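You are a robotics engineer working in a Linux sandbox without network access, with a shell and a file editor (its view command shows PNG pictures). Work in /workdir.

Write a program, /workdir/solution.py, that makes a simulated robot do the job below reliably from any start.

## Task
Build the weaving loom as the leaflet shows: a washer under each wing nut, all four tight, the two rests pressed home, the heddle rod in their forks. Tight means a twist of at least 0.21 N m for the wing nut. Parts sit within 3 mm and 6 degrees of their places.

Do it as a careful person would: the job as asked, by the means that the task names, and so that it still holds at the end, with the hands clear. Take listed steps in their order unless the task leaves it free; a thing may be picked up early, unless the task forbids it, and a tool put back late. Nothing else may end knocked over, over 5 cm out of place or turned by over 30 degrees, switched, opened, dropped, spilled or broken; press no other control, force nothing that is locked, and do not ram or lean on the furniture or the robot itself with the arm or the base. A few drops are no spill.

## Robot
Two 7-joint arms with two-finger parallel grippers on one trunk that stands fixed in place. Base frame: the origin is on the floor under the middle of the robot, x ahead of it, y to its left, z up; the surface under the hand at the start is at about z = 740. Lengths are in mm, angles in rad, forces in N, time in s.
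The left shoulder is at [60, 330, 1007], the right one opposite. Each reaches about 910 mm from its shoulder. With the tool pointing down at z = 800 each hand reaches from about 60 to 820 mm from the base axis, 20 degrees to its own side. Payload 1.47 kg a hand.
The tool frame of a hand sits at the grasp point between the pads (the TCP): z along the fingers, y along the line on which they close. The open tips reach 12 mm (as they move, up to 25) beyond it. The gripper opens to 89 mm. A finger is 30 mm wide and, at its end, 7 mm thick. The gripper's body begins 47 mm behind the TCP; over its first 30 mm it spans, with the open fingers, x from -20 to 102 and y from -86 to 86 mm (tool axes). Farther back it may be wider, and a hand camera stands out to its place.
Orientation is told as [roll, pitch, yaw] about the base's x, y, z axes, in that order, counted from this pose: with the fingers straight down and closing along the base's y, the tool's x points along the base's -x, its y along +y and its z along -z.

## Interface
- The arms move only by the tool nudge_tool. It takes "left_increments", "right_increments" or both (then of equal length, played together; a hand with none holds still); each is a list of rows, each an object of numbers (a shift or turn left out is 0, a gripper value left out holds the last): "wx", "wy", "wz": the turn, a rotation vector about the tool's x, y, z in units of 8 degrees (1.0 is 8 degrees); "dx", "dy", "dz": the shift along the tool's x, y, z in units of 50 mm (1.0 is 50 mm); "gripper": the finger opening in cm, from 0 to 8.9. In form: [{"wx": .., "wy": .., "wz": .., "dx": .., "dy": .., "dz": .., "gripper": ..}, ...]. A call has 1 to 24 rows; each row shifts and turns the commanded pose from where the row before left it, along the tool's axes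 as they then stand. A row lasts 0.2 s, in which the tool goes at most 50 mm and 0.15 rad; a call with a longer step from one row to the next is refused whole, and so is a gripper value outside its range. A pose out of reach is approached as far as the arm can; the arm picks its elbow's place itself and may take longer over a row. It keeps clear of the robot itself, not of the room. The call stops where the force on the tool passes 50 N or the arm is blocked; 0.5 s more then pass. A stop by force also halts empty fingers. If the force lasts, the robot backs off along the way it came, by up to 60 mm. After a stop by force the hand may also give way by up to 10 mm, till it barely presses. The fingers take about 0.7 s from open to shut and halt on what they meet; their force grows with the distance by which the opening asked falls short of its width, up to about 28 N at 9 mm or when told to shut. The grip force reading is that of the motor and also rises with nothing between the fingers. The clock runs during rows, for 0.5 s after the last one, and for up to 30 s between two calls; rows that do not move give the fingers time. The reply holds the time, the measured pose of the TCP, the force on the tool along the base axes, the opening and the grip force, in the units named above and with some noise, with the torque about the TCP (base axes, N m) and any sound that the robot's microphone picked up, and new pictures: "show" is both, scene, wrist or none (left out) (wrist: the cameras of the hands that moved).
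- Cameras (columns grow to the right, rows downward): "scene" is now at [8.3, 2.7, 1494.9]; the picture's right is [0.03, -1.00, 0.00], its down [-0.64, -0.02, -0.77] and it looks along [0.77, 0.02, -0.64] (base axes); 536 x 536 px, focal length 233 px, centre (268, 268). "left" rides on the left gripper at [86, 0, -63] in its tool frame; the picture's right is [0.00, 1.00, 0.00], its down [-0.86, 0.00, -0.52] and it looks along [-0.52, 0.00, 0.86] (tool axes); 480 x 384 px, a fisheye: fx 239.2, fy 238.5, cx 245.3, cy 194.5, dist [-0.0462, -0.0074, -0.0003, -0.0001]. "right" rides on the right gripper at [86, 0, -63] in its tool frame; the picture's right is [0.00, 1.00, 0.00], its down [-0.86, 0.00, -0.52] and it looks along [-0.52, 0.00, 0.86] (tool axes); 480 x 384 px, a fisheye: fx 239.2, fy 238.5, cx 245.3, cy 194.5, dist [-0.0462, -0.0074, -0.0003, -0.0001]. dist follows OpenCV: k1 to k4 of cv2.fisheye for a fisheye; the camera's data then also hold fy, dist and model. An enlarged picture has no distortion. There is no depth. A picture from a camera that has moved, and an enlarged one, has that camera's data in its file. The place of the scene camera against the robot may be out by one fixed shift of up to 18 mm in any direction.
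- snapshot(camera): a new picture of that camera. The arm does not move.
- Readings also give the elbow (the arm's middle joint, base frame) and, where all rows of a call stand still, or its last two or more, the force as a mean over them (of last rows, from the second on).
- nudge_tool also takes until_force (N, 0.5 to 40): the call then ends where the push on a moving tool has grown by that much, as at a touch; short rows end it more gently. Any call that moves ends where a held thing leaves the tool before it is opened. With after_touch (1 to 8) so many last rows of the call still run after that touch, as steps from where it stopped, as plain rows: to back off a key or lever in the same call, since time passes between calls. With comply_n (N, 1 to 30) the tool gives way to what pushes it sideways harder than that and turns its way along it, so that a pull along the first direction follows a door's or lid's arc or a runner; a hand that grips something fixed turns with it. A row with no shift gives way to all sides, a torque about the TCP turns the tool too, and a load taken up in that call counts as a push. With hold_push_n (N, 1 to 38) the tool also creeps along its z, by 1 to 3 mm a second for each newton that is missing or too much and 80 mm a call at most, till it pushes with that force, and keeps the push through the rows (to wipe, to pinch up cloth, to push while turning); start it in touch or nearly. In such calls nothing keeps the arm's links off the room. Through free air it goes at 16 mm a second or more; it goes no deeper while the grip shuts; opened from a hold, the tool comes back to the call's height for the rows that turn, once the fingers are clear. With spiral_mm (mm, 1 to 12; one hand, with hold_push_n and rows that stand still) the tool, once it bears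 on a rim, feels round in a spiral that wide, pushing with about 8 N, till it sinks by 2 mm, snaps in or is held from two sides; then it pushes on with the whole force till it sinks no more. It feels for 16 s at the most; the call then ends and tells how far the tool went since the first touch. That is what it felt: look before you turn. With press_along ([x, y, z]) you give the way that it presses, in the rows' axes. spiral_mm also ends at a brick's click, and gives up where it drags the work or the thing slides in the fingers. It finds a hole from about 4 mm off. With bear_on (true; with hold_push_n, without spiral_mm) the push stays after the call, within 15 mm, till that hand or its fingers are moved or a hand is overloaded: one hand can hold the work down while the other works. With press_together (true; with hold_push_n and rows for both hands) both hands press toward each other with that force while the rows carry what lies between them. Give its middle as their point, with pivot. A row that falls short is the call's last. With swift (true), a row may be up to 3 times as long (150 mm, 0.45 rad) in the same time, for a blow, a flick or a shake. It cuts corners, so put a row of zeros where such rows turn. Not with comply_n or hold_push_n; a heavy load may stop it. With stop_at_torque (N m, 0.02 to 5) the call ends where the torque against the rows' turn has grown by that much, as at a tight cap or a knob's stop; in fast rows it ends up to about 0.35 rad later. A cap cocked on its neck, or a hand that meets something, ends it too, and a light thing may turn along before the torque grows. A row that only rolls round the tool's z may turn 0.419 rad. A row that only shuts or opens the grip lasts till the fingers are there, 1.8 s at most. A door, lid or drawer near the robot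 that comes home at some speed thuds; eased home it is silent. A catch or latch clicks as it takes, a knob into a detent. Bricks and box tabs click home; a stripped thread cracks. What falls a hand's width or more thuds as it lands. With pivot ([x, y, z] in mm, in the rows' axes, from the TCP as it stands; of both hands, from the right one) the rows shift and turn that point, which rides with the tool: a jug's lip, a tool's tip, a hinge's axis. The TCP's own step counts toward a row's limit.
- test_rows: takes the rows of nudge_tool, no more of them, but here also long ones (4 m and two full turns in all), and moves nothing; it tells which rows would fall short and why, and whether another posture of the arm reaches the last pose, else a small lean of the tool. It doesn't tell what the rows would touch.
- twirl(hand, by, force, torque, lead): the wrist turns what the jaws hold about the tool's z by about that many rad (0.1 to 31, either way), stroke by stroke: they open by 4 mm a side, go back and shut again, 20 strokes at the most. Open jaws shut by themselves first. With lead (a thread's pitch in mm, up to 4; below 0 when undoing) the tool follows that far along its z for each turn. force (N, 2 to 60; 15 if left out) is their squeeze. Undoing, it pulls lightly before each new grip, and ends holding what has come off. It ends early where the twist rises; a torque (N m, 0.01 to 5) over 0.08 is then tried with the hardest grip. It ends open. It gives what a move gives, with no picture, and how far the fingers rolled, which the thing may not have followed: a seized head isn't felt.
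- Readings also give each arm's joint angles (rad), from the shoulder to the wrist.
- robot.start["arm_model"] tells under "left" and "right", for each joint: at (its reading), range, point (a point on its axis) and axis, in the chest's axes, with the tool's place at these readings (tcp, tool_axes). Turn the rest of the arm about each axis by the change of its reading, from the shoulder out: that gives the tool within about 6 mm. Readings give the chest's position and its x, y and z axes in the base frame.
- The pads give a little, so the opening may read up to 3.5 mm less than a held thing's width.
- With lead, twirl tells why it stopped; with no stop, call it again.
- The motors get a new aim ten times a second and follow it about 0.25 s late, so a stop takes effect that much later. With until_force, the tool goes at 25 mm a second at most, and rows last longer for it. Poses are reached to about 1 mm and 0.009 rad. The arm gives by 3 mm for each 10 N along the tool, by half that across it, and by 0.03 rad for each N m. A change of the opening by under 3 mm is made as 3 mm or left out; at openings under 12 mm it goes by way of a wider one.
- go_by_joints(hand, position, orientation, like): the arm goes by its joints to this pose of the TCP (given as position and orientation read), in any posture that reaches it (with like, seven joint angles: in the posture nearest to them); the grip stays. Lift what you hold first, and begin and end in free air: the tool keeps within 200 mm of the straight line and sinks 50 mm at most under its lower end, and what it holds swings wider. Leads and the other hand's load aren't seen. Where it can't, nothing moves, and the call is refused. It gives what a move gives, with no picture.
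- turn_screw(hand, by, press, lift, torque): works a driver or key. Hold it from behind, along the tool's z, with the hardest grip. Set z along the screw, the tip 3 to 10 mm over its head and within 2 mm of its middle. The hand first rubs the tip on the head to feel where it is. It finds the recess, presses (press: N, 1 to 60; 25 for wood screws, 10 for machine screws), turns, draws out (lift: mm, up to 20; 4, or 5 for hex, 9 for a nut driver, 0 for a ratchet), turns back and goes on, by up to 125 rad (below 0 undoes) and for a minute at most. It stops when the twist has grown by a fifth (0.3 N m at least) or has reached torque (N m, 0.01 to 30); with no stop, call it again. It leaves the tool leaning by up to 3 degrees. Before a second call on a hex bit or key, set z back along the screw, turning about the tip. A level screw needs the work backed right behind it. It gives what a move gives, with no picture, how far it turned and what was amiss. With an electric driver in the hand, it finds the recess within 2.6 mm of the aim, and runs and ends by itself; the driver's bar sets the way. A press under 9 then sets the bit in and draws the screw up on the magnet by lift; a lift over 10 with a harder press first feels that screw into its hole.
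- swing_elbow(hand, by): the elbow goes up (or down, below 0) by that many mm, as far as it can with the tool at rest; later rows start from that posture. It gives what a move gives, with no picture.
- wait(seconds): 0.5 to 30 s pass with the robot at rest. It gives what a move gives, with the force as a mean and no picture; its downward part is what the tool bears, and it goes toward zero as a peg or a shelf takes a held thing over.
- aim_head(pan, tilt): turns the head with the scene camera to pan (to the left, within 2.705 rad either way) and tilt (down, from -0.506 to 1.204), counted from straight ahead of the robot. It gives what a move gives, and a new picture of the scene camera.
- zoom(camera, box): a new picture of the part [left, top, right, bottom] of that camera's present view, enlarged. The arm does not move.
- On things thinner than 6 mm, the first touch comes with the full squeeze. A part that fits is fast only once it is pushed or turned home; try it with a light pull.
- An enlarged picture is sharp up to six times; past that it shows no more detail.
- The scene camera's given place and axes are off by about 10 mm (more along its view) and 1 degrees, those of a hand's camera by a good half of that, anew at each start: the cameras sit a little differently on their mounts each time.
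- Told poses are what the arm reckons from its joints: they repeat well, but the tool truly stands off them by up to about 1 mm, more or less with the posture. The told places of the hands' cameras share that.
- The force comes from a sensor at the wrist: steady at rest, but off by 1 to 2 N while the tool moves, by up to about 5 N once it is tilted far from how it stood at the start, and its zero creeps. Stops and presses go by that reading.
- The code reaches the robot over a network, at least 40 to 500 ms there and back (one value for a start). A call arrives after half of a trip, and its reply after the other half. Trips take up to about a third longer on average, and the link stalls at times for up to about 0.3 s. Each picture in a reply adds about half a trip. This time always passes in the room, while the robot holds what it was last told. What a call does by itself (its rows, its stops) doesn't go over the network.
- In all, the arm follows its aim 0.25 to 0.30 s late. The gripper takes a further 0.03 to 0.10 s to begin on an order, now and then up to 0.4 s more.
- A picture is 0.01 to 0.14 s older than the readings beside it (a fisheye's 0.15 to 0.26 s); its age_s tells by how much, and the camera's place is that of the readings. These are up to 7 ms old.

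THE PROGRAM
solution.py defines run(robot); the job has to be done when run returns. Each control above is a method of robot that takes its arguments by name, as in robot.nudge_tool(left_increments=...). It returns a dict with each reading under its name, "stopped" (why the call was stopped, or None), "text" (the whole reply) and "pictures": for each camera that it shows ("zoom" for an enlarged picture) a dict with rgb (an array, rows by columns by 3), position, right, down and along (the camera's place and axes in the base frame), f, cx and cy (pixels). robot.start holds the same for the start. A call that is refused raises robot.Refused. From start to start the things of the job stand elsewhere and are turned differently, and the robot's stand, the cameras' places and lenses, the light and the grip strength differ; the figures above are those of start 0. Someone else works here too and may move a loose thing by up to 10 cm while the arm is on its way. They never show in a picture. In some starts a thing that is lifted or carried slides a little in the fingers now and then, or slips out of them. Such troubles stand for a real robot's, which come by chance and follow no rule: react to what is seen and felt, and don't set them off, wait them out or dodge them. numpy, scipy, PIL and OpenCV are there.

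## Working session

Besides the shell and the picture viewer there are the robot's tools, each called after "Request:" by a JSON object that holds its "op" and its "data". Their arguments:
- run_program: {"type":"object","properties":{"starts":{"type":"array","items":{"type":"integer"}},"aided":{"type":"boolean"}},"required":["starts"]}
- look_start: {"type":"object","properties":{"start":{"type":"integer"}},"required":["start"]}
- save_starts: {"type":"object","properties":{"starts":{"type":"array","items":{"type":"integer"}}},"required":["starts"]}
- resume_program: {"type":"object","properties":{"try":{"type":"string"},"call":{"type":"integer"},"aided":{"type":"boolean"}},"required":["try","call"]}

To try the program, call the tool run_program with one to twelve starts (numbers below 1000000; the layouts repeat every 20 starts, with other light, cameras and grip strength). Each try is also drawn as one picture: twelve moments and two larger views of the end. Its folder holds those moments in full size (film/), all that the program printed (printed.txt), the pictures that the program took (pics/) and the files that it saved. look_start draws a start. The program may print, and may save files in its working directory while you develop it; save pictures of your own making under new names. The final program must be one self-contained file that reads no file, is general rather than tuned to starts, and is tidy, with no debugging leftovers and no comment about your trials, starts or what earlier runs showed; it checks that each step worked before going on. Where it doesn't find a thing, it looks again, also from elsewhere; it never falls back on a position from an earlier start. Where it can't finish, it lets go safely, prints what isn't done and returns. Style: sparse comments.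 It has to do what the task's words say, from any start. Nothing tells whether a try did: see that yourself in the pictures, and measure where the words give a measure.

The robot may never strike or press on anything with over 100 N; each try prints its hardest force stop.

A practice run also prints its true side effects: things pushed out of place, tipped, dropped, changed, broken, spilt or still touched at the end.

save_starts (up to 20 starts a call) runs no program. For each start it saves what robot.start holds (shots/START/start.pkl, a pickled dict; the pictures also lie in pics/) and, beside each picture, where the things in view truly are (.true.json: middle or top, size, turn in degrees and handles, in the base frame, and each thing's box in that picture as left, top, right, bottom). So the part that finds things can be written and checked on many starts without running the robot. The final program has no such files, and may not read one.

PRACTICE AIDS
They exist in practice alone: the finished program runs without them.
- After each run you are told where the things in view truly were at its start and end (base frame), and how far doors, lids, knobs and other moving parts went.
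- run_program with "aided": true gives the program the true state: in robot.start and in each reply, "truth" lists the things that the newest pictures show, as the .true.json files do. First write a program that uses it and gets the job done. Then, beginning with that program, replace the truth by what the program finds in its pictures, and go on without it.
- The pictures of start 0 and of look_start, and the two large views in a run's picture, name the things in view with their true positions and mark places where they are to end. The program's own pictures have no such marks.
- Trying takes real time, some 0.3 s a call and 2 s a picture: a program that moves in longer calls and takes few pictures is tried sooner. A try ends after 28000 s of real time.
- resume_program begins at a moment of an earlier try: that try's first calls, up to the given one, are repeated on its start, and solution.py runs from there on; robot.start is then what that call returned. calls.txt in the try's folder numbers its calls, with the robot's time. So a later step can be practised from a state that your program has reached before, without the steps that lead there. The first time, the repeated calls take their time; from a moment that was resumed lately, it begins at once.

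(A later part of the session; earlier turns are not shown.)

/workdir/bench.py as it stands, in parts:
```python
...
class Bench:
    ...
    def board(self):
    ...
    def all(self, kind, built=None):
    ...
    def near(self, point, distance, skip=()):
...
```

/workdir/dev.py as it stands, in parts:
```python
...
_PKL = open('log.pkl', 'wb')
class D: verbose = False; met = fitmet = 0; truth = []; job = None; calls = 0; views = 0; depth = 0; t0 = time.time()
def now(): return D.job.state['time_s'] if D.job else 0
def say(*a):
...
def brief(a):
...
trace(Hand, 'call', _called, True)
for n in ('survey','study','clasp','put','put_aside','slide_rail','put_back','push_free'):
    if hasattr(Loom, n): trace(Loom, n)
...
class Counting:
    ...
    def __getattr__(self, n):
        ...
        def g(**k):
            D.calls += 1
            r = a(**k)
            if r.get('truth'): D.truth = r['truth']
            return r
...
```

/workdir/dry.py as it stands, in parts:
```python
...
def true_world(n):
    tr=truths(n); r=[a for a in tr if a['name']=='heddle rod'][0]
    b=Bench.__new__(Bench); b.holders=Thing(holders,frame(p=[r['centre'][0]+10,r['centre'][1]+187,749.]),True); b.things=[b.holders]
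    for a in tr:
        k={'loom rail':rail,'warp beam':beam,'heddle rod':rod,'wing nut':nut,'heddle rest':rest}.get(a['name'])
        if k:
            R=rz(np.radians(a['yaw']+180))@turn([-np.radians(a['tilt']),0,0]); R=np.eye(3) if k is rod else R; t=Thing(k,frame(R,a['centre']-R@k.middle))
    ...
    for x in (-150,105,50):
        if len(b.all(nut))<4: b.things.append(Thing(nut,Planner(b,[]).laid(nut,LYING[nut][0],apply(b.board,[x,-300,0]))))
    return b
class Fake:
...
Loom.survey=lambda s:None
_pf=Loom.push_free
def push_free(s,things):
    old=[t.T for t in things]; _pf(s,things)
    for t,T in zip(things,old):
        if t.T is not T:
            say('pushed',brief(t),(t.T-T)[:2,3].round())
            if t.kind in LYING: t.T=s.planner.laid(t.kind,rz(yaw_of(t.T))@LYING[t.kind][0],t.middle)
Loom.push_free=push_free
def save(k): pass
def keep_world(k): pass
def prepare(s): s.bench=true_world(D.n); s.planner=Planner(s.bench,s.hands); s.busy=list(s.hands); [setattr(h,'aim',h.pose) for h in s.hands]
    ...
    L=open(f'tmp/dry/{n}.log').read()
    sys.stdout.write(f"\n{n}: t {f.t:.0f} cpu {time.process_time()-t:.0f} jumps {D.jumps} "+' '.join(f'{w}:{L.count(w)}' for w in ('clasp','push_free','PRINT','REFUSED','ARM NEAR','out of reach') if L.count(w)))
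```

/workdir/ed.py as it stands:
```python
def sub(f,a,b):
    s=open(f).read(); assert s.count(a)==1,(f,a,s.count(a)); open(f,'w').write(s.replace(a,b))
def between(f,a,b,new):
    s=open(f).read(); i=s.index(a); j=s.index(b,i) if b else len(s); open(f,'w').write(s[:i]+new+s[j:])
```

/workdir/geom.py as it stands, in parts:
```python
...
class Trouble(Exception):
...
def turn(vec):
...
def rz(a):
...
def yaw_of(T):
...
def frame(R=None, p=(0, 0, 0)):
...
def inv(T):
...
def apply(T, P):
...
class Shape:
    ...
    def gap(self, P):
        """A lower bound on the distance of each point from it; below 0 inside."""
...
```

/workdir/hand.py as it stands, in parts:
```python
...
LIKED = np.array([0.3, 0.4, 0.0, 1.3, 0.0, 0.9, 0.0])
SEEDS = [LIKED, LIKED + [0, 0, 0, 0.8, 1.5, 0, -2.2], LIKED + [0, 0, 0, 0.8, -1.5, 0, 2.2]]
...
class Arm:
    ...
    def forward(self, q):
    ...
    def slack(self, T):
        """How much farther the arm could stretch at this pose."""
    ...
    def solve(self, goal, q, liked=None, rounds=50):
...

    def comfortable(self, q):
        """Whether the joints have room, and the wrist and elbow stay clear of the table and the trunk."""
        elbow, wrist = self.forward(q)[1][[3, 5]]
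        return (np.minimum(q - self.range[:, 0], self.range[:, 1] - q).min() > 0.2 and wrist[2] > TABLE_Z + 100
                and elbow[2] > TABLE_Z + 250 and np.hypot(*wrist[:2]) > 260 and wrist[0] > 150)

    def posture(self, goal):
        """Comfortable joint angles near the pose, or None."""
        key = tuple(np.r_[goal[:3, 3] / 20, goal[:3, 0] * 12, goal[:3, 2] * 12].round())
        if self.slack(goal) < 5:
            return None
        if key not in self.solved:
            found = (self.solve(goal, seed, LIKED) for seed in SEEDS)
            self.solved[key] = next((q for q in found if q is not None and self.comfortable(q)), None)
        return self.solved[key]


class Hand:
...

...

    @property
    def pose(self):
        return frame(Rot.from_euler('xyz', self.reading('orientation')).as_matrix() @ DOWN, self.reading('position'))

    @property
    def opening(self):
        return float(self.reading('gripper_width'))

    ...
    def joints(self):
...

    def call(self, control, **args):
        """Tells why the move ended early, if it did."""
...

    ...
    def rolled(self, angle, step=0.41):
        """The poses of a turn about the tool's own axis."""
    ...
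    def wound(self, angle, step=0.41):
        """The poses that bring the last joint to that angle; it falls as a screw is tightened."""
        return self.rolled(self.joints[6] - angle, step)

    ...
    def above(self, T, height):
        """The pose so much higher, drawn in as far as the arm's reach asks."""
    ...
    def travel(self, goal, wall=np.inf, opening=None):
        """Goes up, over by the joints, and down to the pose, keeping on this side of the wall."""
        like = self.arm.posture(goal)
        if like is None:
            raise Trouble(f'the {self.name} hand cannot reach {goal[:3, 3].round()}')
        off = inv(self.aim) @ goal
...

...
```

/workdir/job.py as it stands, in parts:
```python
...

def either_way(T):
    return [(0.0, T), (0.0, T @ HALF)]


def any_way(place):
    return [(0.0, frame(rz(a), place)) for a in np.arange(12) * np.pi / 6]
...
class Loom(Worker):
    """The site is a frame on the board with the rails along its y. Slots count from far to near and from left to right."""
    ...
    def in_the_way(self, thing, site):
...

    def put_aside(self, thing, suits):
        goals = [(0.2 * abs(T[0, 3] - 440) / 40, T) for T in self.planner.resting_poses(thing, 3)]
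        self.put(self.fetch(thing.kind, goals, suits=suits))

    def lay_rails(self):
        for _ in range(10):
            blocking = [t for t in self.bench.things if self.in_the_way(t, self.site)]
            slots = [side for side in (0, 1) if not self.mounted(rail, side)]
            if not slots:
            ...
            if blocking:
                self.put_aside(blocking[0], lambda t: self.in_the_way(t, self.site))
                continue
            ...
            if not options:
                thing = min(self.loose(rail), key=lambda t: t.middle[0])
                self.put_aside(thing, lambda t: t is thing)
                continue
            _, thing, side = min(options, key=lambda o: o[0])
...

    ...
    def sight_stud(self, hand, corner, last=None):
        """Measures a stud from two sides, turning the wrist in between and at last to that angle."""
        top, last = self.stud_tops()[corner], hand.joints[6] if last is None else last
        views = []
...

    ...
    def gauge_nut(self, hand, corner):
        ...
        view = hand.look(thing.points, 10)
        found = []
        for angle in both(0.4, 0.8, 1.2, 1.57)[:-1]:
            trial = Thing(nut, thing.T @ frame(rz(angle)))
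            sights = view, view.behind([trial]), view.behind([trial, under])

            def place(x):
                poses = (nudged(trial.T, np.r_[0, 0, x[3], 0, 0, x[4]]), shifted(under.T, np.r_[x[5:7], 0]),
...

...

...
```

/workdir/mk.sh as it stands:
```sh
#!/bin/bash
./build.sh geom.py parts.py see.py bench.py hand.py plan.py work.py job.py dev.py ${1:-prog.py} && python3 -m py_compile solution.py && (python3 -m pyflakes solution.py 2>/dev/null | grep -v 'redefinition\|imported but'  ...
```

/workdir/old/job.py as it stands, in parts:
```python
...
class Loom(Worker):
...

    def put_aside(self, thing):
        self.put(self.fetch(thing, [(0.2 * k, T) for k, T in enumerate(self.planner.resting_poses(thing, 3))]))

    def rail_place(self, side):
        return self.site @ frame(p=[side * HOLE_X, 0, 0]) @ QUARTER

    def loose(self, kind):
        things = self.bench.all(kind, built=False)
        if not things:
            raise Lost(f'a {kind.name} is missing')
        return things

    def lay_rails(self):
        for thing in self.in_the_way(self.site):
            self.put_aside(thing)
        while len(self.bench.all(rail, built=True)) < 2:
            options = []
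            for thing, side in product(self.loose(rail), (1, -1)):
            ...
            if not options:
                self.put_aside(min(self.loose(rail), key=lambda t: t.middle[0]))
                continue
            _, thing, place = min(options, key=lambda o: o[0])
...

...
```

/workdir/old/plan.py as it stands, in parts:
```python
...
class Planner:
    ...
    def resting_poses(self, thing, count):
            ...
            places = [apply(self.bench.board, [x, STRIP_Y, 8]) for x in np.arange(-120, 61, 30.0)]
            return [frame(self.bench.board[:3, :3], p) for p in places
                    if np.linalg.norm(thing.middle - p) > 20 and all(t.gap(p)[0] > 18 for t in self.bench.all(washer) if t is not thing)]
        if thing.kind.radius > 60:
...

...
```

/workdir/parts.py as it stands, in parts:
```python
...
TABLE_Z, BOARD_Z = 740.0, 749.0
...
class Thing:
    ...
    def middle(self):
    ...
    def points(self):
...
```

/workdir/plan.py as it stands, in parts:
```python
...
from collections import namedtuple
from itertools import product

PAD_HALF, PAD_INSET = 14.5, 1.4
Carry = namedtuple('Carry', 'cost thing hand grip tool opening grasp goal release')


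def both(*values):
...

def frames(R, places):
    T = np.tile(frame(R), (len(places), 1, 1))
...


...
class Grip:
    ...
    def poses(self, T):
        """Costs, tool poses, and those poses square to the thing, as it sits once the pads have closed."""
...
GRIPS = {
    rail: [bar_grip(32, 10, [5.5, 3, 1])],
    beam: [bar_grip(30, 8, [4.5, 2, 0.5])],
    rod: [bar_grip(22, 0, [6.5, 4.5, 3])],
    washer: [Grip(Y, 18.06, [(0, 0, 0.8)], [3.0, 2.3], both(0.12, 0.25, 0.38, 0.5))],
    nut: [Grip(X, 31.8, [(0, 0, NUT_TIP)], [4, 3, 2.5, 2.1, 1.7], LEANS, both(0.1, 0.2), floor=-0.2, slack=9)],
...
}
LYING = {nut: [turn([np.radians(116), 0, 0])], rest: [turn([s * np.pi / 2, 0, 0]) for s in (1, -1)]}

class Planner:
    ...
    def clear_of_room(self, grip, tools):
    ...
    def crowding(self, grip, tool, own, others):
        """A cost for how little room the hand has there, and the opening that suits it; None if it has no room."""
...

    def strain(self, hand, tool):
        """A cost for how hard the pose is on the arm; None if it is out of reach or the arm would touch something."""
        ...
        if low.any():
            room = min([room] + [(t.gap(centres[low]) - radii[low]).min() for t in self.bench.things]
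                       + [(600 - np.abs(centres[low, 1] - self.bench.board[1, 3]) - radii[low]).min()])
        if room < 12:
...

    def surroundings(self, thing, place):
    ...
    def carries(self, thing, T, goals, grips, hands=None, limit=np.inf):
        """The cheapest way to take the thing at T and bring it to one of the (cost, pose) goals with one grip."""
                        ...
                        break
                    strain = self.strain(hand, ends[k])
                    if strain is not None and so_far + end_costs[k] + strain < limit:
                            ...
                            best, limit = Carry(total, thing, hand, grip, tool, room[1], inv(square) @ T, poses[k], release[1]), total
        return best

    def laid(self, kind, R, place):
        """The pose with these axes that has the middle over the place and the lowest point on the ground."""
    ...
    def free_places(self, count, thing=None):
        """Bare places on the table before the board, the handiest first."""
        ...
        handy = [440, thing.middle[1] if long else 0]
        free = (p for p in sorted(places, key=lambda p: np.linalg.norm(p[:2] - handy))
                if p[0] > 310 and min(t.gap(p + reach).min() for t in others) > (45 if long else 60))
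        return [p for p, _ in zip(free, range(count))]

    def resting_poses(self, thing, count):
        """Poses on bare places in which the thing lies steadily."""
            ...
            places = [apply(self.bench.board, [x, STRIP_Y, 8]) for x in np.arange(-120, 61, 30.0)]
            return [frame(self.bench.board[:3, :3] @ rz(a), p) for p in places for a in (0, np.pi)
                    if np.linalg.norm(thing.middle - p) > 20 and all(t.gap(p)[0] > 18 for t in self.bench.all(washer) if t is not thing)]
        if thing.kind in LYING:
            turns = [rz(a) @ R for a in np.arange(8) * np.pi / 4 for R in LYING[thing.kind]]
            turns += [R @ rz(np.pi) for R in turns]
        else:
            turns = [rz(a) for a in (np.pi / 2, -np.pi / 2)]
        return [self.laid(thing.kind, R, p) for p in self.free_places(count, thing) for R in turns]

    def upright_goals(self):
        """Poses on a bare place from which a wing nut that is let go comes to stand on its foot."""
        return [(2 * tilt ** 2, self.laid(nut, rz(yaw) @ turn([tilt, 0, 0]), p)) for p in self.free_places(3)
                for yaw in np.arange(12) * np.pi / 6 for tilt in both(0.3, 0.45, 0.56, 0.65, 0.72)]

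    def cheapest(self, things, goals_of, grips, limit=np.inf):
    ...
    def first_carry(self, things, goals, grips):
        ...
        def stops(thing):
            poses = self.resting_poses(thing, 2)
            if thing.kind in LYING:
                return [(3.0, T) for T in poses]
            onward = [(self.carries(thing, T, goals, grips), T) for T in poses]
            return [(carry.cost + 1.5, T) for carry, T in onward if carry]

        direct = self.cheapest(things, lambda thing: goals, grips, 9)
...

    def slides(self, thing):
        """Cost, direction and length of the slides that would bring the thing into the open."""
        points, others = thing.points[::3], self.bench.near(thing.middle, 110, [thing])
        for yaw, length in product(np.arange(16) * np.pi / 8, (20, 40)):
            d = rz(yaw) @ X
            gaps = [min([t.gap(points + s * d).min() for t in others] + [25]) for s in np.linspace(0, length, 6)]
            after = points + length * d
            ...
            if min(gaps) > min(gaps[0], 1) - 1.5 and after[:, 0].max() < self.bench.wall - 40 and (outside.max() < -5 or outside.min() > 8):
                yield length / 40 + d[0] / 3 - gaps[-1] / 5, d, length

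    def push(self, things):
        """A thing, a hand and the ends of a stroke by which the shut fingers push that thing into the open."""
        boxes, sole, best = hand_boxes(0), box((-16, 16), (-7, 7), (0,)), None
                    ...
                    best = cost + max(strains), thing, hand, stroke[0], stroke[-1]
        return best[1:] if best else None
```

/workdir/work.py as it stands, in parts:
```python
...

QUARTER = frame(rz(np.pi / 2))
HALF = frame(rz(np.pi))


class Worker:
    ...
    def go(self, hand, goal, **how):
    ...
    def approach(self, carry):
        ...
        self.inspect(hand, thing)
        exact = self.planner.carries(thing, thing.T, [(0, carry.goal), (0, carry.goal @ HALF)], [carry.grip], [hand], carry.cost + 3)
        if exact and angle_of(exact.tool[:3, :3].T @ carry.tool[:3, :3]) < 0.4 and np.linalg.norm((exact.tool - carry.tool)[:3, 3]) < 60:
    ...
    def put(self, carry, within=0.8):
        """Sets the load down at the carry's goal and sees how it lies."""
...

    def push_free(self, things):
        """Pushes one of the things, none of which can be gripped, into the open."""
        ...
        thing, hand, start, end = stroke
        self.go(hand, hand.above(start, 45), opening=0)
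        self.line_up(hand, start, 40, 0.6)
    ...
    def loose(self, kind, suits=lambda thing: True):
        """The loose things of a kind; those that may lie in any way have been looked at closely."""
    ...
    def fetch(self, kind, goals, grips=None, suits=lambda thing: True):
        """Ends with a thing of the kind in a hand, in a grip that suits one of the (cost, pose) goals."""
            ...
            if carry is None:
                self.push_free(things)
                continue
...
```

```bash
cd /workdir && python3 - <<'E'
from ed import *
sub('hand.py','''    def call(self, control, **args):''','''    @property
    def winding(self):
        """The last joint's angle, counted so that it falls as a screw is tightened."""
        return -self.joints[6] * np.sign(self.arm.axis[6] @ self.arm.tool[:3, 2])

    def call(self, control, **args):''')
sub('hand.py','''        """The poses that bring the last joint to that angle; it falls as a screw is tightened."""
        return self.rolled(self.joints[6] - angle, step)''','''        return self.rolled(self.winding - angle, step)''')
s=open('job.py').read().replace('hand.joints[6]','hand.winding'); open('job.py','w').write(s)
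sub('plan.py','def strain(self, hand, tool):','def strain(self, hand, tool, load=None):')
sub('plan.py','for t in self.bench.things]\n                       + [(600','for t in self.bench.things if t is not load]\n                       + [(600')
sub('plan.py','strain = self.strain(hand, ends[k])','strain = self.strain(hand, ends[k], thing)')
sub('plan.py','''        free = (p for p in sorted(places, key=lambda p: np.linalg.norm(p[:2] - handy))
                if p[0] > 310 and min(t.gap(p + reach).min() for t in others) > (45 if long else 60))
        return [p for p, _ in zip(free, range(count))]
''','''        free = []
        for p in sorted(places, key=lambda p: np.linalg.norm(p[:2] - handy)):
            if (len(free) < count and p[0] > 310 and all(np.linalg.norm(p - other) > 70 for other in free)
                    and min(t.gap(p + reach).min() for t in others) > (45 if long else 60)):
                free.append(p)
        return free
''')
sub('plan.py','for p in self.free_places(3)\n','for p in self.free_places(5)\n')
sub('plan.py','''            poses = self.resting_poses(thing, 2)
            if thing.kind in LYING:
                return [(3.0, T) for T in poses]
            onward = [(self.carries(thing, T, goals, grips), T) for T in poses]
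            return [(carry.cost + 1.5, T) for carry, T in onward if carry]
''','''            found = []
            for T in self.resting_poses(thing, 3):
                onward = self.carries(thing, T, goals, grips, limit=7) if len(found) < 12 else None
                found += [(onward.cost + 1.5, T @ way) for way in (np.eye(4), HALF)] if onward else []
            return found
''')
sub('plan.py','''for a in (0, np.pi)
''','''for a in (0, np.pi / 2)
''')
sub('plan.py','''            turns += [R @ rz(np.pi) for R in turns]
        else:
            turns = [rz(a) for a in (np.pi / 2, -np.pi / 2)]
''','''        else:
            turns = [rz(np.pi / 2)]
''')
sub('plan.py',"""            return [frame(self.bench.board[:3, :3] @ rz(a), p) for p in places for a in (0, np.pi / 2)
""","""            return [frame(self.bench.board[:3, :3], p) for p in places
""")
sub('plan.py',"rest: [turn([s * np.pi / 2, 0, 0]) for s in (1, -1)]}","rest: turn([np.pi / 2, 0, 0])}")
sub('plan.py',"LYING = {nut: [turn([np.radians(116), 0, 0])],","LYING = {nut: turn([np.radians(116), 0, 0]),")
sub('plan.py',"turns = [rz(a) @ R for a in np.arange(8) * np.pi / 4 for R in LYING[thing.kind]]","turns = [rz(a) @ LYING[thing.kind] for a in np.arange(8) * np.pi / 4]")
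sub('plan.py',"PAD_HALF, PAD_INSET = 14.5, 1.4\n","PAD_HALF, PAD_INSET = 14.5, 1.4\nQUARTER, HALF = frame(rz(np.pi / 2)), frame(rz(np.pi))\n")
sub('work.py',"""QUARTER = frame(rz(np.pi / 2))
HALF = frame(rz(np.pi))

""","")
sub('job.py',"goals = [(0.2 * abs(T[0, 3] - 440) / 40, T) for T in self.planner.resting_poses(thing, 3)]","goals = [goal for T in self.planner.resting_poses(thing, 3) for goal in either_way(T)]")
sub('plan.py','''    def slides(self, thing):''','''    def has_room(self, thing, T):
        """Whether the hand could come straight down around the thing at T."""
        grip, own, others = GRIPS[thing.kind][0], apply(T, thing.kind.points[::3]), self.surroundings(thing, T[:3, 3])
        return any(self.crowding(grip, tool, own, others) for _, tools, _ in islice(grip.poses(T), 1)
                   for tool in tools[self.clear_of_room(grip, tools)])

    def slides(self, thing):''')
sub('plan.py','from itertools import product','from itertools import islice, product')
sub('plan.py','product(np.arange(16) * np.pi / 8, (20, 40)):','product(np.arange(16) * np.pi / 8, (20, 40, 60)):')
sub('plan.py','np.linspace(0, length, 6)]','np.linspace(0, length, 7)]')
sub('plan.py','''                yield length / 40 + d[0] / 3 - gaps[-1] / 5, d, length''','''                ends = (self.laid(thing.kind, rz(a) @ thing.T[:3, :3], thing.middle + length * d) for a in both(0.5))
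                yield length / 40 + d[0] / 3 - gaps[-1] / 10 - 1.5 * sum(self.has_room(thing, T) for T in ends), d, length''')
s=open('dry.py').read().replace('LYING[nut][0]','LYING[nut]').replace('LYING[t.kind][0]','LYING[t.kind]'); open('dry.py','w').write(s)
E
./mk.sh; (timeout 560 python3 dry.py "[10,0,1,2,3,4,5,6,7,8]" > tmp/dA.txt 2>&1 & timeout 560 python3 dry.py "[9,11,12,13,14,15,16,17,18,19]" > tmp/dB.txt 2>&1; wait); cat tmp/dA.txt tmp/dB.txt; grep pushed tmp/dry/*.log | cut -c9-150 | head -30
```

```text
10: t 1184 cpu 41 jumps 89 clasp:22 push_free:1
0: t 1199 cpu 39 jumps 97 clasp:22 push_free:1
1: t 1150 cpu 24 jumps 92 clasp:20 push_free:1failed to start wing nut 4
2: t 763 cpu 58 jumps 57 clasp:15 push_free:8 PRINT:5
3: t 1162 cpu 41 jumps 90 clasp:21 push_free:1
4: t 1173 cpu 28 jumps 90 clasp:22
5: t 1124 cpu 39 jumps 84 clasp:20 push_free:1failed to set in rest 2
6: t 1170 cpu 27 jumps 82 clasp:24 PRINT:5
7: t 1160 cpu 26 jumps 87 clasp:20 push_free:1
8: t 1100 cpu 30 jumps 82 clasp:21
9: t 1167 cpu 59 jumps 94 clasp:22
11: t 1150 cpu 65 jumps 93 clasp:20 push_free:2
12: t 1135 cpu 21 jumps 97 clasp:20 ARM NEAR:2
13: t 1152 cpu 26 jumps 91 clasp:21
14: t 1140 cpu 24 jumps 94 clasp:21
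15: t 1164 cpu 19 jumps 91 clasp:21
16: t 1132 cpu 24 jumps 89 clasp:21 ARM NEAR:2
17: t 1109 cpu 15 jumps 91 clasp:20
18: t 1140 cpu 31 jumps 86 clasp:21
19: t 1116 cpu 44 jumps 88 clasp:21 ARM NEAR:20.log: 746.9 #0 pushed <wing nut [ 717.8 -220.8  758. ] yaw -54.3 tilt 116.3> [34. 14.]
1.log: 722.0 #0 pushed <wing nut [ 587.  -167.3  758. ] yaw -41.4 tilt 116.1> [ 0. 37.]
10.log: 707.8 #0 pushed <wing nut [ 645.8 -160.1  757.9] yaw -68.0 tilt 116.0> [ 0. 53.]
11.log: 695.1 #0 pushed <wing nut [ 648.4 -274.   757.9] yaw -176.0 tilt 116.0> [ 8. 19.]
11.log: 717.2 #0 pushed <wing nut [ 686.8 -252.2  757.9] yaw -176.0 tilt 116.0> [37. 37.]
2.log: 718.3 #0 pushed <wing nut [ 660.6 -243.6  757.9] yaw -108.6 tilt 116.0> [21.  0.]
2.log: 734.9 #0 pushed <wing nut [ 696.2 -248.6  757.9] yaw -108.6 tilt 116.0> [21.  0.]
2.log: 751.9 #0 pushed <wing nut [ 688.3 -229.3  757.9] yaw -108.6 tilt 116.0> [-8. 19.]
3.log: 672.5 #0 pushed <wing nut [ 772.2 -300.3  757.9] yaw 61.7 tilt 115.9> [ 37. -37.]
5.log: 675.1 #0 pushed <wing nut [ 758.9 -226.3  757.9] yaw -61.8 tilt 116.0> [ 8. 19.]
7.log: 736.0 #0 pushed <wing nut [ 671.7 -299.5  747.3] yaw 80.6 tilt 88.9> [  0. -21.]
```

```bash
cd /workdir && grep 'first_carry\|PRINT' tmp/dry/2.log | tail -14 | cut -c1-170; grep -A40 'STEP 24' tmp/dry/6.log | grep -v regard| cut -c1-170 | head -40; grep -h 'first_carry' tmp/dry/*.log | awk '{for(i=1;i<=NF;i++) if($i ~ /^w[0-9]/) w=substr($i,1,3); print w, $(NF-1)}' | sort | uniq -c
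```

```text
 603.4 #0 first_carry .. .. .. -> (<[404.  20. 749.] left c0.9 w2+14 p0/r0->p0 [492. 319. 797.]> True) 0.0s
 698.6 #0 first_carry .. .. .. -> (None True) 2.3s
 722.1 #0 first_carry .. .. .. -> (None True) 1.1s
 738.7 #0 first_carry .. .. .. -> (None True) 1.6s
 758.7 #0 first_carry .. .. .. -> (None True) 1.1s
 758.7 #0 PRINT there is no way to take a wing nut
 758.7 #0 first_carry .. .. .. -> (None True) 1.3s
 758.7 #0 PRINT there is no way to take a wing nut
 758.7 #0 first_carry .. .. .. -> (None True) 1.6s
 758.7 #0 PRINT there is no way to take a wing nut
 758.7 #0 first_carry .. .. .. -> (None True) 1.2s
 758.7 #0 PRINT there is no way to take a wing nut
 758.7 #0 first_carry .. .. .. -> (None True) 1.5s
 758.7 #0 PRINT there is no way to take a wing nut
 921.5 #0 STEP 24 set in rest 1
 921.5 #0 study <rest [ 566.5 -248.9  757. ] yaw -47.0 tilt 90.0>
 931.2 #0    v-2 met 0.00 <rest [ 566.5 -248.9  757. ] yaw -47.0 tilt 90.0>
 931.2 #0 study <rest [ 585.3 -304.3  757. ] yaw -168.0 tilt 90.0>
 934.8 #0    v-2 met 0.00 <rest [ 585.3 -304.3  757. ] yaw -168.0 tilt 90.0>
 934.8 #0 first_carry .. .. .. -> (<[ 576. -240.  757.] right c2.8 w40+14 p-17/r0->p73 [676.  99. 772.]> True) 0.7s
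 939.2 #0 inspect v0 r <rest [ 566.5 -248.9  757. ] yaw -47.0 tilt 90.0> d [0. 0. 0. 0. 0. 0.] met 0.00
 939.2 #0 clasp <[ 576. -240.  757.] right c2.3 w40+14 p-17/r0->p73 [676.  99. 772.]>
 943.4 #0  lower -0.01 miss [0.05 0.01] F [0. 0. 0.] w 54.0
 945.0 #0  grip 31 40.0
 955.7 #0 refit v-1 [0. 0. 0.] -0.0 met 0.00
 959.5 #0 lower -0.01 miss [0.07 0.07] F [0. 0. 0.] w 40.0
 963.3 #0    TRUTH
 963.3 #0 STEP 25 press home rest 1
 964.3 #0     [655.96  98.51 860.88] aim [0.1 0.1 0. ] w 54.0 F [0. 0. 0.] M 0.0 J7 -0.8656855860010898
 967.0 #0    hand=right position=[745.7629122056364, -182.52912891936452, 1063.8181146167099] like=[0.46247034298876666, 0.2883327925001406, -0.21275741532880038, 1.86975
 969.7 #0    hand=right position=[380.086737225128, -520.0180888835785, 980.0225415085525] like=[-0.10356825225112709, -0.4440507156287364, -0.41098723680101645, 2.418485
 971.1 #0     [ 380.09 -520.02  980.02] aim [-0.1  0.  -0. ] w 54.0 F [0. 0. 0.] M 0.0 J7 -0.41894588322616816
 974.0 #0    hand=left position=[676.0450730974853, 98.53476786941611, 877.3087084544081] like=[0.38588485534841005, 0.741144729385104, -0.04097473235323826, 1.2340607224
 976.0 #0     [676.05  98.53 877.31] aim [ 0. -0.  0.] w 24.0 F [0. 0. 0.] M 0.0 J7 0.3437722598628521
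 977.2 #0     [676.07  98.51 852.31] aim [ 0. -0.  0.] w 24.0 F [0. 0. 0.] M 0.0 J7 0.3430991472545557
 979.6 #0    until_force=3.5 [676.08  98.51 830.32] aim [ 0. -0. -0.] w 24.0 F [0. 0. 0.] M 0.0 J7 0.34242393692589557
 979.6 #0 lower -2.00 miss [ 0. -0.] F [0. 0. 0.] w 24.0
 982.0 #0    hold_push_n=10 [676.08  98.51 830.32] aim [ 0. -0. -0.] w 24.0 F [0. 0. 0.] M 0.0 J7 0.34242393692589557
 984.4 #0    hold_push_n=20 [676.08  98.51 830.32] aim [0. 0. 0.] w 24.0 F [0. 0. 0.] M 0.0 J7 0.34242393692589557
 986.8 #0    hold_push_n=30 [676.08  98.51 830.32] aim [0. 0. 0.] w 24.0 F [0. 0. 0.] M 0.0 J7 0.34242393692589557
 989.2 #0    hold_push_n=38 [676.08  98.51 830.32] aim [0. 0. 0.] w 24.0 F [0. 0. 0.] M 0.0 J7 0.34242393692589557
 991.4 #0     [676.08  98.51 875.32] aim [ 0. -0.  0.] w 24.0 F [0. 0. 0.] M 0.0 J7 0.34379936672646444
 991.4 #0    TRUTH
 991.4 #0 STEP 26 set in rest 2
 991.4 #0 first_carry .. .. .. -> (<[ 588. -317.  757.] right c8.1 w50+14 p0/r0->p-0 [395.  11. 748.]> False) 6.3s
1000.4 #0 inspect v0 r <rest [ 585.3 -304.3  757. ] yaw -168.0 tilt 90.0> d [0. 0. 0. 0. 0. 0.] met 0.00
1000.4 #0 clasp <[ 588. -317.  757.] right c3.2 w50+14 p0/r0->p-0 [395.  11. 748.]>
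1004.6 #0  lower -0.01 miss [0.05 0.01] F [0. 0. 0.] w 64.0
1006.2 #0  grip 41 50.0
1008.4 #0 put <[ 588. -317.  802.] right c3.2 w50+14 p0/r0->p-0 [395.  11. 748.]>
1018.2 #0  lower -1.97 miss [0.14 0.03] F [0. 0. 0.] w 50.0
     80 w18 True)
     95 w2+ True)
     18 w22 True)
     40 w30 True)
      7 w32 False)
    119 w32 True)
      7 w40 False)
     42 w40 True)
      8 w50 False)
```

```bash
cd /workdir && grep -A80 'STEP 26' tmp/dry/6.log | grep 'first_carry\|PRINT\|inspect' | cut -c1-170 | head -12; grep -h 'first_carry.*\(w40\|w50\|w16\)' tmp/dry/*.log | cut -c35-120 | sort -k7 | awk '{print $4,$5,$6,$7,$(NF-1),$NF}' | column -c 200
```

```text
 991.4 #0 first_carry .. .. .. -> (<[ 588. -317.  757.] right c8.1 w50+14 p0/r0->p-0 [395.  11. 748.]> False) 6.3s
1000.4 #0 inspect v0 r <rest [ 585.3 -304.3  757. ] yaw -168.0 tilt 90.0> d [0. 0. 0. 0. 0. 0.] met 0.00
1022.0 #0  inspect v0 r <rest [394.9  10.8 746. ] yaw -45.0 tilt 90.0> d [0. 0. 0. 0. 0. 0.] met 0.00
1022.0 #0 first_carry .. .. .. -> (<[404.  20. 746.] right c3.6 w40+14 p-17/r-0->p73 [492.  99. 772.]> True) 0.1s
1028.7 #0 inspect v0 r <rest [394.9  10.8 746. ] yaw -45.0 tilt 90.0> d [0. 0. 0. 0. 0. 0.] met 0.00
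1036.7 #0 PRINT the right hand cannot reach [470.  99. 845.]
1052.8 #0 first_carry .. .. .. -> (<[404.  20. 746.] right c3.6 w40+14 p-17/r-0->p73 [492.  99. 772.]> True) 0.1s
1058.4 #0 inspect v0 r <rest [394.9  10.8 746. ] yaw -45.0 tilt 90.0> d [0. 0. 0. 0. 0. 0.] met 0.00
1066.4 #0 PRINT the right hand cannot reach [470.  99. 845.]
1082.5 #0 first_carry .. .. .. -> (<[404.  20. 746.] right c3.6 w40+14 p-17/r-0->p73 [492.  99. 772.]> True) 0.1s
1088.1 #0 inspect v0 r <rest [394.9  10.8 746. ] yaw -45.0 tilt 90.0> d [0. 0. 0. 0. 0. 0.] met 0.00
1096.1 #0 PRINT the right hand cannot reach [470.  99. 845.]bash: column: command not found
```

```bash
cd /workdir && python3 - <<'E'
from ed import *
sub('hand.py','''    def comfortable(self, q):
        """Whether the joints have room, and the wrist and elbow stay clear of the table and the trunk."""
        elbow, wrist = self.forward(q)[1][[3, 5]]
        return (np.minimum(q - self.range[:, 0], self.range[:, 1] - q).min() > 0.2 and wrist[2] > TABLE_Z + 100
                and elbow[2] > TABLE_Z + 250 and np.hypot(*wrist[:2]) > 260 and wrist[0] > 150)

    def posture(self, goal):
        """Comfortable joint angles near the pose, or None."""
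        key = tuple(np.r_[goal[:3, 3] / 20, goal[:3, 0] * 12, goal[:3, 2] * 12].round())
        if self.slack(goal) < 5:
            return None
        if key not in self.solved:
            found = (self.solve(goal, seed, LIKED) for seed in SEEDS)
            self.solved[key] = next((q for q in found if q is not None and self.comfortable(q)), None)
        return self.solved[key]
''','''    def ease(self, q):
        """Above 0 where the joints have room, and the wrist and elbow stay clear of the table and the trunk."""
        elbow, wrist = self.forward(q)[1][[3, 5]]
        return min(250 * (np.minimum(q - self.range[:, 0], self.range[:, 1] - q).min() - 0.22), wrist[2] - TABLE_Z - 100,
                   elbow[2] - TABLE_Z - 250, np.hypot(*wrist[:2]) - 260, wrist[0] - 150)

    def posture(self, goal, ease=0):
        """Joint angles near the pose with at least that ease, or None."""
        key = (ease, *np.r_[goal[:3, 3] / 20, goal[:3, 0] * 12, goal[:3, 2] * 12].round())
        if self.slack(goal) < 5:
            return None
        if key not in self.solved:
            found = (self.solve(goal, seed, LIKED) for seed in SEEDS)
            self.solved[key] = next((q for q in found if q is not None and self.ease(q) > ease), None)
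        return self.solved[key]
''')
sub('hand.py','''        like = self.arm.posture(goal)
        if like is None:
            raise''','''        like = next((q for q in (self.arm.posture(goal, ease) for ease in (0, -40)) if q is not None), None)
        if like is None:
            raise''')
E
./mk.sh; cat > t_d.py <<'E'
exec(open('dry.py').read().split("if __name__")[0])
D.n=2; f=Fake(2); j=D.job=Loom(f); j.prepare()
P=j.planner
th=[t for t in j.bench.all(nut) if abs(t.T[0,3]-639.8)<1][0]
j.bench.things=[t for t in j.bench.things if t.kind is not nut or t is th]
for t in j.bench.near(th.middle,120): sys.stdout.write(f'{brief(t)} {apply(inv(j.bench.board),t.middle).round()}\n')
for T in (th.T, P.laid(nut,th.T[:3,:3],np.array([681.,-227,0]))):
    th.T=T; sys.stdout.write(f'{apply(inv(j.bench.board),th.middle).round()}\n')
    for c,d,l in sorted(P.slides(th),key=lambda s:s[0])[:12]: sys.stdout.write(f'{c:.1f} {d} {l}\n')
    sys.stdout.write(str(brief(P.push([th])))+'\n')
E
python3 t_d.py
```

```text
<holders [639. 170. 749.] yaw 0.0 tilt 0.0> [ -30. -320.    7.]
<rest [ 581.8 -251.   757. ] yaw 99.0 tilt 90.0> [ -70. -423.    8.]
<rest [ 711.7 -208.2  757. ] yaw -146.0 tilt 90.0> [  80. -389.    8.]
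<wing nut [ 639.8 -243.6  757.9] yaw -108.6 tilt 116.0> [   8. -416.    5.]
[   8. -416.    5.]
-5.6 [-0.38 -0.92  0.  ] 60
-5.5 [-0. -1.  0.] 60
-5.4 [ 0.38 -0.92  0.  ] 60
-1.0 [1. 0. 0.] 20
-0.1 [-1.  0.  0.] 20
0.4 [-1.  0.  0.] 40
0.8 [1. 0. 0.] 40
(<wing nut [ 639.8 -243.6  757.9] yaw -108.6 tilt 116.0> right [ 615.2 -246.1  775.2] [ 641.2 -246.1  775.2])
[  42. -397.    5.]
-4.8 [0. 1. 0.] 60
-2.2 [0.38 0.92 0.  ] 60
-0.4 [-0. -1.  0.] 20
-0.0 [-0.38 -0.92  0.  ] 20
0.3 [ 0.38 -0.92  0.  ] 20
0.4 [0.38 0.92 0.  ] 20
0.5 [0. 1. 0.] 20
0.6 [0. 1. 0.] 40
1.1 [0.38 0.92 0.  ] 40
(<wing nut [ 673.6 -224.5  757.9] yaw -108.6 tilt 116.0> right [ 681.  -265.   775.2] [ 681.  -239.   775.2])
```

```bash
cd /workdir && python3 - <<'E'
from ed import *
sub('plan.py','''        """A thing, a hand and the ends of a stroke by which the shut fingers push that thing into the open."""''','''        """The cost, thing, hand and ends of the best stroke by which the shut fingers push a thing into the open."""''')
sub('plan.py','        return best[1:] if best else None\n','        return best\n')
sub('plan.py','''    def upright_goals(self):''','''    def resting_goals(self, thing):
        return [goal for T in self.resting_poses(thing, 3) for goal in either_way(T)]

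    def upright_goals(self):''')
sub('job.py','''def either_way(T):
    return [(0.0, T), (0.0, T @ HALF)]


''','')
sub('plan.py','''def frames(R, places):''','''def either_way(T):
    return [(0.0, T), (0.0, T @ HALF)]


def frames(R, places):''')
between('job.py','    def put_aside(self','    def lay_rails','')
between('work.py','    def push_free(self','        self.go(hand, hand.above(start, 45), opening=0)','''    def put_aside(self, thing):
        self.put(self.fetch(thing.kind, self.planner.resting_goals(thing), suits=lambda t: t is thing))

    def make_room(self, things):
        """Pushes one of the things, none of which can be gripped, into the open, or moves what hems them in."""
        stroke = self.planner.push(things)
        for kind in () if stroke and stroke[0] < -2.5 else LYING:
            near = self.loose(kind, lambda t: t not in things and min(t.gap(thing.middle)[0] for thing in things) < 90)
            carry = self.planner.cheapest(near, self.planner.resting_goals, GRIPS[kind])
            if carry:
                return self.put_aside(carry.thing)
        if stroke is None:
            raise Trouble(f'there is no way to take a {things[0].kind.name}')
        self.push(*stroke[1:])

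    def push(self, thing, hand, start, end):
''')
sub('work.py','self.push_free(things)','self.make_room(things)')
sub('work.py','[(0, carry.goal), (0, carry.goal @ HALF)]','either_way(carry.goal)')
sub('job.py','self.put_aside(blocking[0], lambda t: self.in_the_way(t, self.site))','self.put_aside(blocking[0])')
sub('job.py','''                thing = min(self.loose(rail), key=lambda t: t.middle[0])
                self.put_aside(thing, lambda t: t is thing)
''','''                self.put_aside(min(self.loose(rail), key=lambda t: t.middle[0]))
''')
sub('job.py','''            blocking = [t for t in self.bench.things if self.in_the_way(t, self.site)]
''','''            for kind in {t.kind for t in self.bench.things if self.in_the_way(t, self.site)}:
                self.loose(kind)
            blocking = [t for t in self.bench.things if self.in_the_way(t, self.site)]
''')
sub('dev.py',"'put_back','push_free')","'put_back','push','make_room')")
between('dry.py','_pf=Loom.push_free','def save(k)','''_pf=Loom.push
def push(s,t,*a):
    T=t.T; _pf(s,t,*a); say('pushed',brief(t),(t.T-T)[:2,3].round())
    if t.kind in LYING: t.T=s.planner.laid(t.kind,rz(yaw_of(t.T))@LYING[t.kind],t.middle)
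Loom.push=push
''')
sub('dry.py',"'push_free'","'pushed','put_aside'")
E
./mk.sh; (timeout 560 python3 dry.py "[10,0,1,2,3,4,5,6,7,8]" > tmp/dA.txt 2>&1 & timeout 560 python3 dry.py "[9,11,12,13,14,15,16,17,18,19]" > tmp/dB.txt 2>&1; wait); cat tmp/dA.txt tmp/dB.txt; grep -h 'first_carry.*\(w40\|w50\|w16\)' tmp/dry/*.log | awk '{print $(NF-7),$(NF-6),$(NF-5),$(NF-1)}' | sort | paste - - - -
```

```text
10: t 1184 cpu 41 jumps 89 clasp:22 pushed:1
0: t 1199 cpu 42 jumps 97 clasp:22 pushed:1
1: t 1150 cpu 21 jumps 92 clasp:20 pushed:1
2: t 1203 cpu 42 jumps 92 clasp:22 pushed:1 put_aside:1
3: t 1162 cpu 43 jumps 90 clasp:21 pushed:1
4: t 1173 cpu 28 jumps 90 clasp:22
5: t 1124 cpu 36 jumps 84 clasp:20 pushed:1
6: t 1108 cpu 22 jumps 81 clasp:21
7: t 1228 cpu 33 jumps 98 clasp:22 pushed:1 put_aside:2
8: t 1106 cpu 34 jumps 84 clasp:21
9: t 1167 cpu 52 jumps 94 clasp:22
11: t 1160 cpu 65 jumps 94 clasp:21 pushed:1 put_aside:1
12: t 1135 cpu 18 jumps 97 clasp:20 ARM NEAR:2
13: t 1152 cpu 30 jumps 91 clasp:21
14: t 1140 cpu 30 jumps 94 clasp:21
15: t 1164 cpu 23 jumps 91 clasp:21
16: t 1132 cpu 28 jumps 89 clasp:21 ARM NEAR:2
17: t 1109 cpu 13 jumps 91 clasp:20
18: t 1140 cpu 38 jumps 86 clasp:21
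19: t 1116 cpu 39 jumps 88 clasp:21 ARM NEAR:2c0.5 w40+14 p9/r0->p9 True)	c0.9 w40+14 p0/r0->p0 True)	c0.9 w40+14 p0/r0->p0 True)	c1.2 w40+14 p0/r0->p0 True)
c1.4 w40+14 p17/r0->p17 True)	c2.0 w40+14 p-9/r0->p62 True)	c2.2 w40+14 p0/r0->p77 True)	c2.3 w40+14 p-17/r0->p73 True)
c2.4 w40+14 p-17/r0->p73 True)	c2.7 w40+14 p-17/r0->p57 True)	c2.7 w40+14 p-17/r0->p73 True)	c2.7 w40+14 p-17/r0->p73 True)
c2.8 w40+14 p-17/r0->p73 True)	c2.9 w40+14 p-17/r0->p73 True)	c3.0 w40+14 p-17/r0->p73 True)	c3.0 w40+14 p-17/r0->p73 True)
c3.1 w40+14 p-34/r0->p56 True)	c3.3 w40+14 p-17/r-0->p73 True)	c3.3 w40+14 p-17/r0->p73 True)	c3.4 w40+14 p-17/r-0->p73 True)
c3.4 w40+14 p-17/r0->p73 True)	c3.4 w40+14 p-17/r0->p73 True)	c3.4 w40+14 p43/r0->p-47 True)	c3.5 w40+14 p-17/r-0->p73 True)
c3.5 w40+14 p-17/r0->p73 True)	c3.5 w40+14 p-17/r0->p73 True)	c3.5 w40+14 p-17/r0->p73 True)	c3.6 w40+14 p-17/r-0->p73 True)
c3.6 w40+14 p-17/r0->p73 True)	c3.6 w40+14 p-34/r0->p56 True)	c3.6 w40+14 p-34/r0->p56 True)	c3.6 w40+14 p-34/r0->p56 True)
c3.7 w40+14 p-17/r-0->p73 True)	c3.7 w40+14 p-17/r-0->p73 True)	c3.7 w40+14 p-17/r0->p73 True)	c3.7 w40+14 p-26/r0->p64 True)
c3.7 w40+14 p34/r0->p-56 True)	c3.7 w40+14 p34/r0->p-56 True)	c3.7 w40+14 p34/r0->p-56 True)	c3.8 w40+14 p34/r-0->p-56 True)
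c3.9 w40+8 p52/r0->p-38 True)	c4.5 w40+8 p43/r0->p-47 True)	c5.3 w40+14 p0/r0->p0 False)	c5.3 w40+6 p-17/r-8->p73 True)
c5.4 w40+14 p0/r0->p0 False)	c5.5 w40+14 p0/r0->p0 False)	c5.5 w40+14 p0/r0->p0 False)	c5.7 w40+14 p9/r0->p9 False)
c5.8 w40+6 p-17/r-8->p73 True)	c6.3 w40+14 p-9/r0->p-9 False)	c7.5 w50+14 p0/r-0->p0 False)	c7.8 w50+14 p0/r0->p-0 False)
c7.9 w40+6 p0/r0->p0 False)	c7.9 w50+14 p0/r0->p-0 False)	c8.0 w50+14 p-0/r0->p-0 False)	c8.1 w50+14 p-0/r0->p-0 False)
c8.1 w50+14 p0/r0->p-0 False)	c8.2 w50+14 p0/r-0->p0 False)	c8.4 w50+14 p0/r-0->p0 False)	c8.5 w50+14 p0/r0->p-0 False)
```

```bash
cd /workdir && python3 - <<'E'
from ed import *
sub('dev.py',"            D.calls += 1\n","            D.calls += 1\n            if now() > D.limit: raise RuntimeError('dev time limit')\n")
sub('dev.py',"class D: verbose = False;","class D: limit = 1700; verbose = False;")
E
./mk.sh
```

```text
(no output)
```

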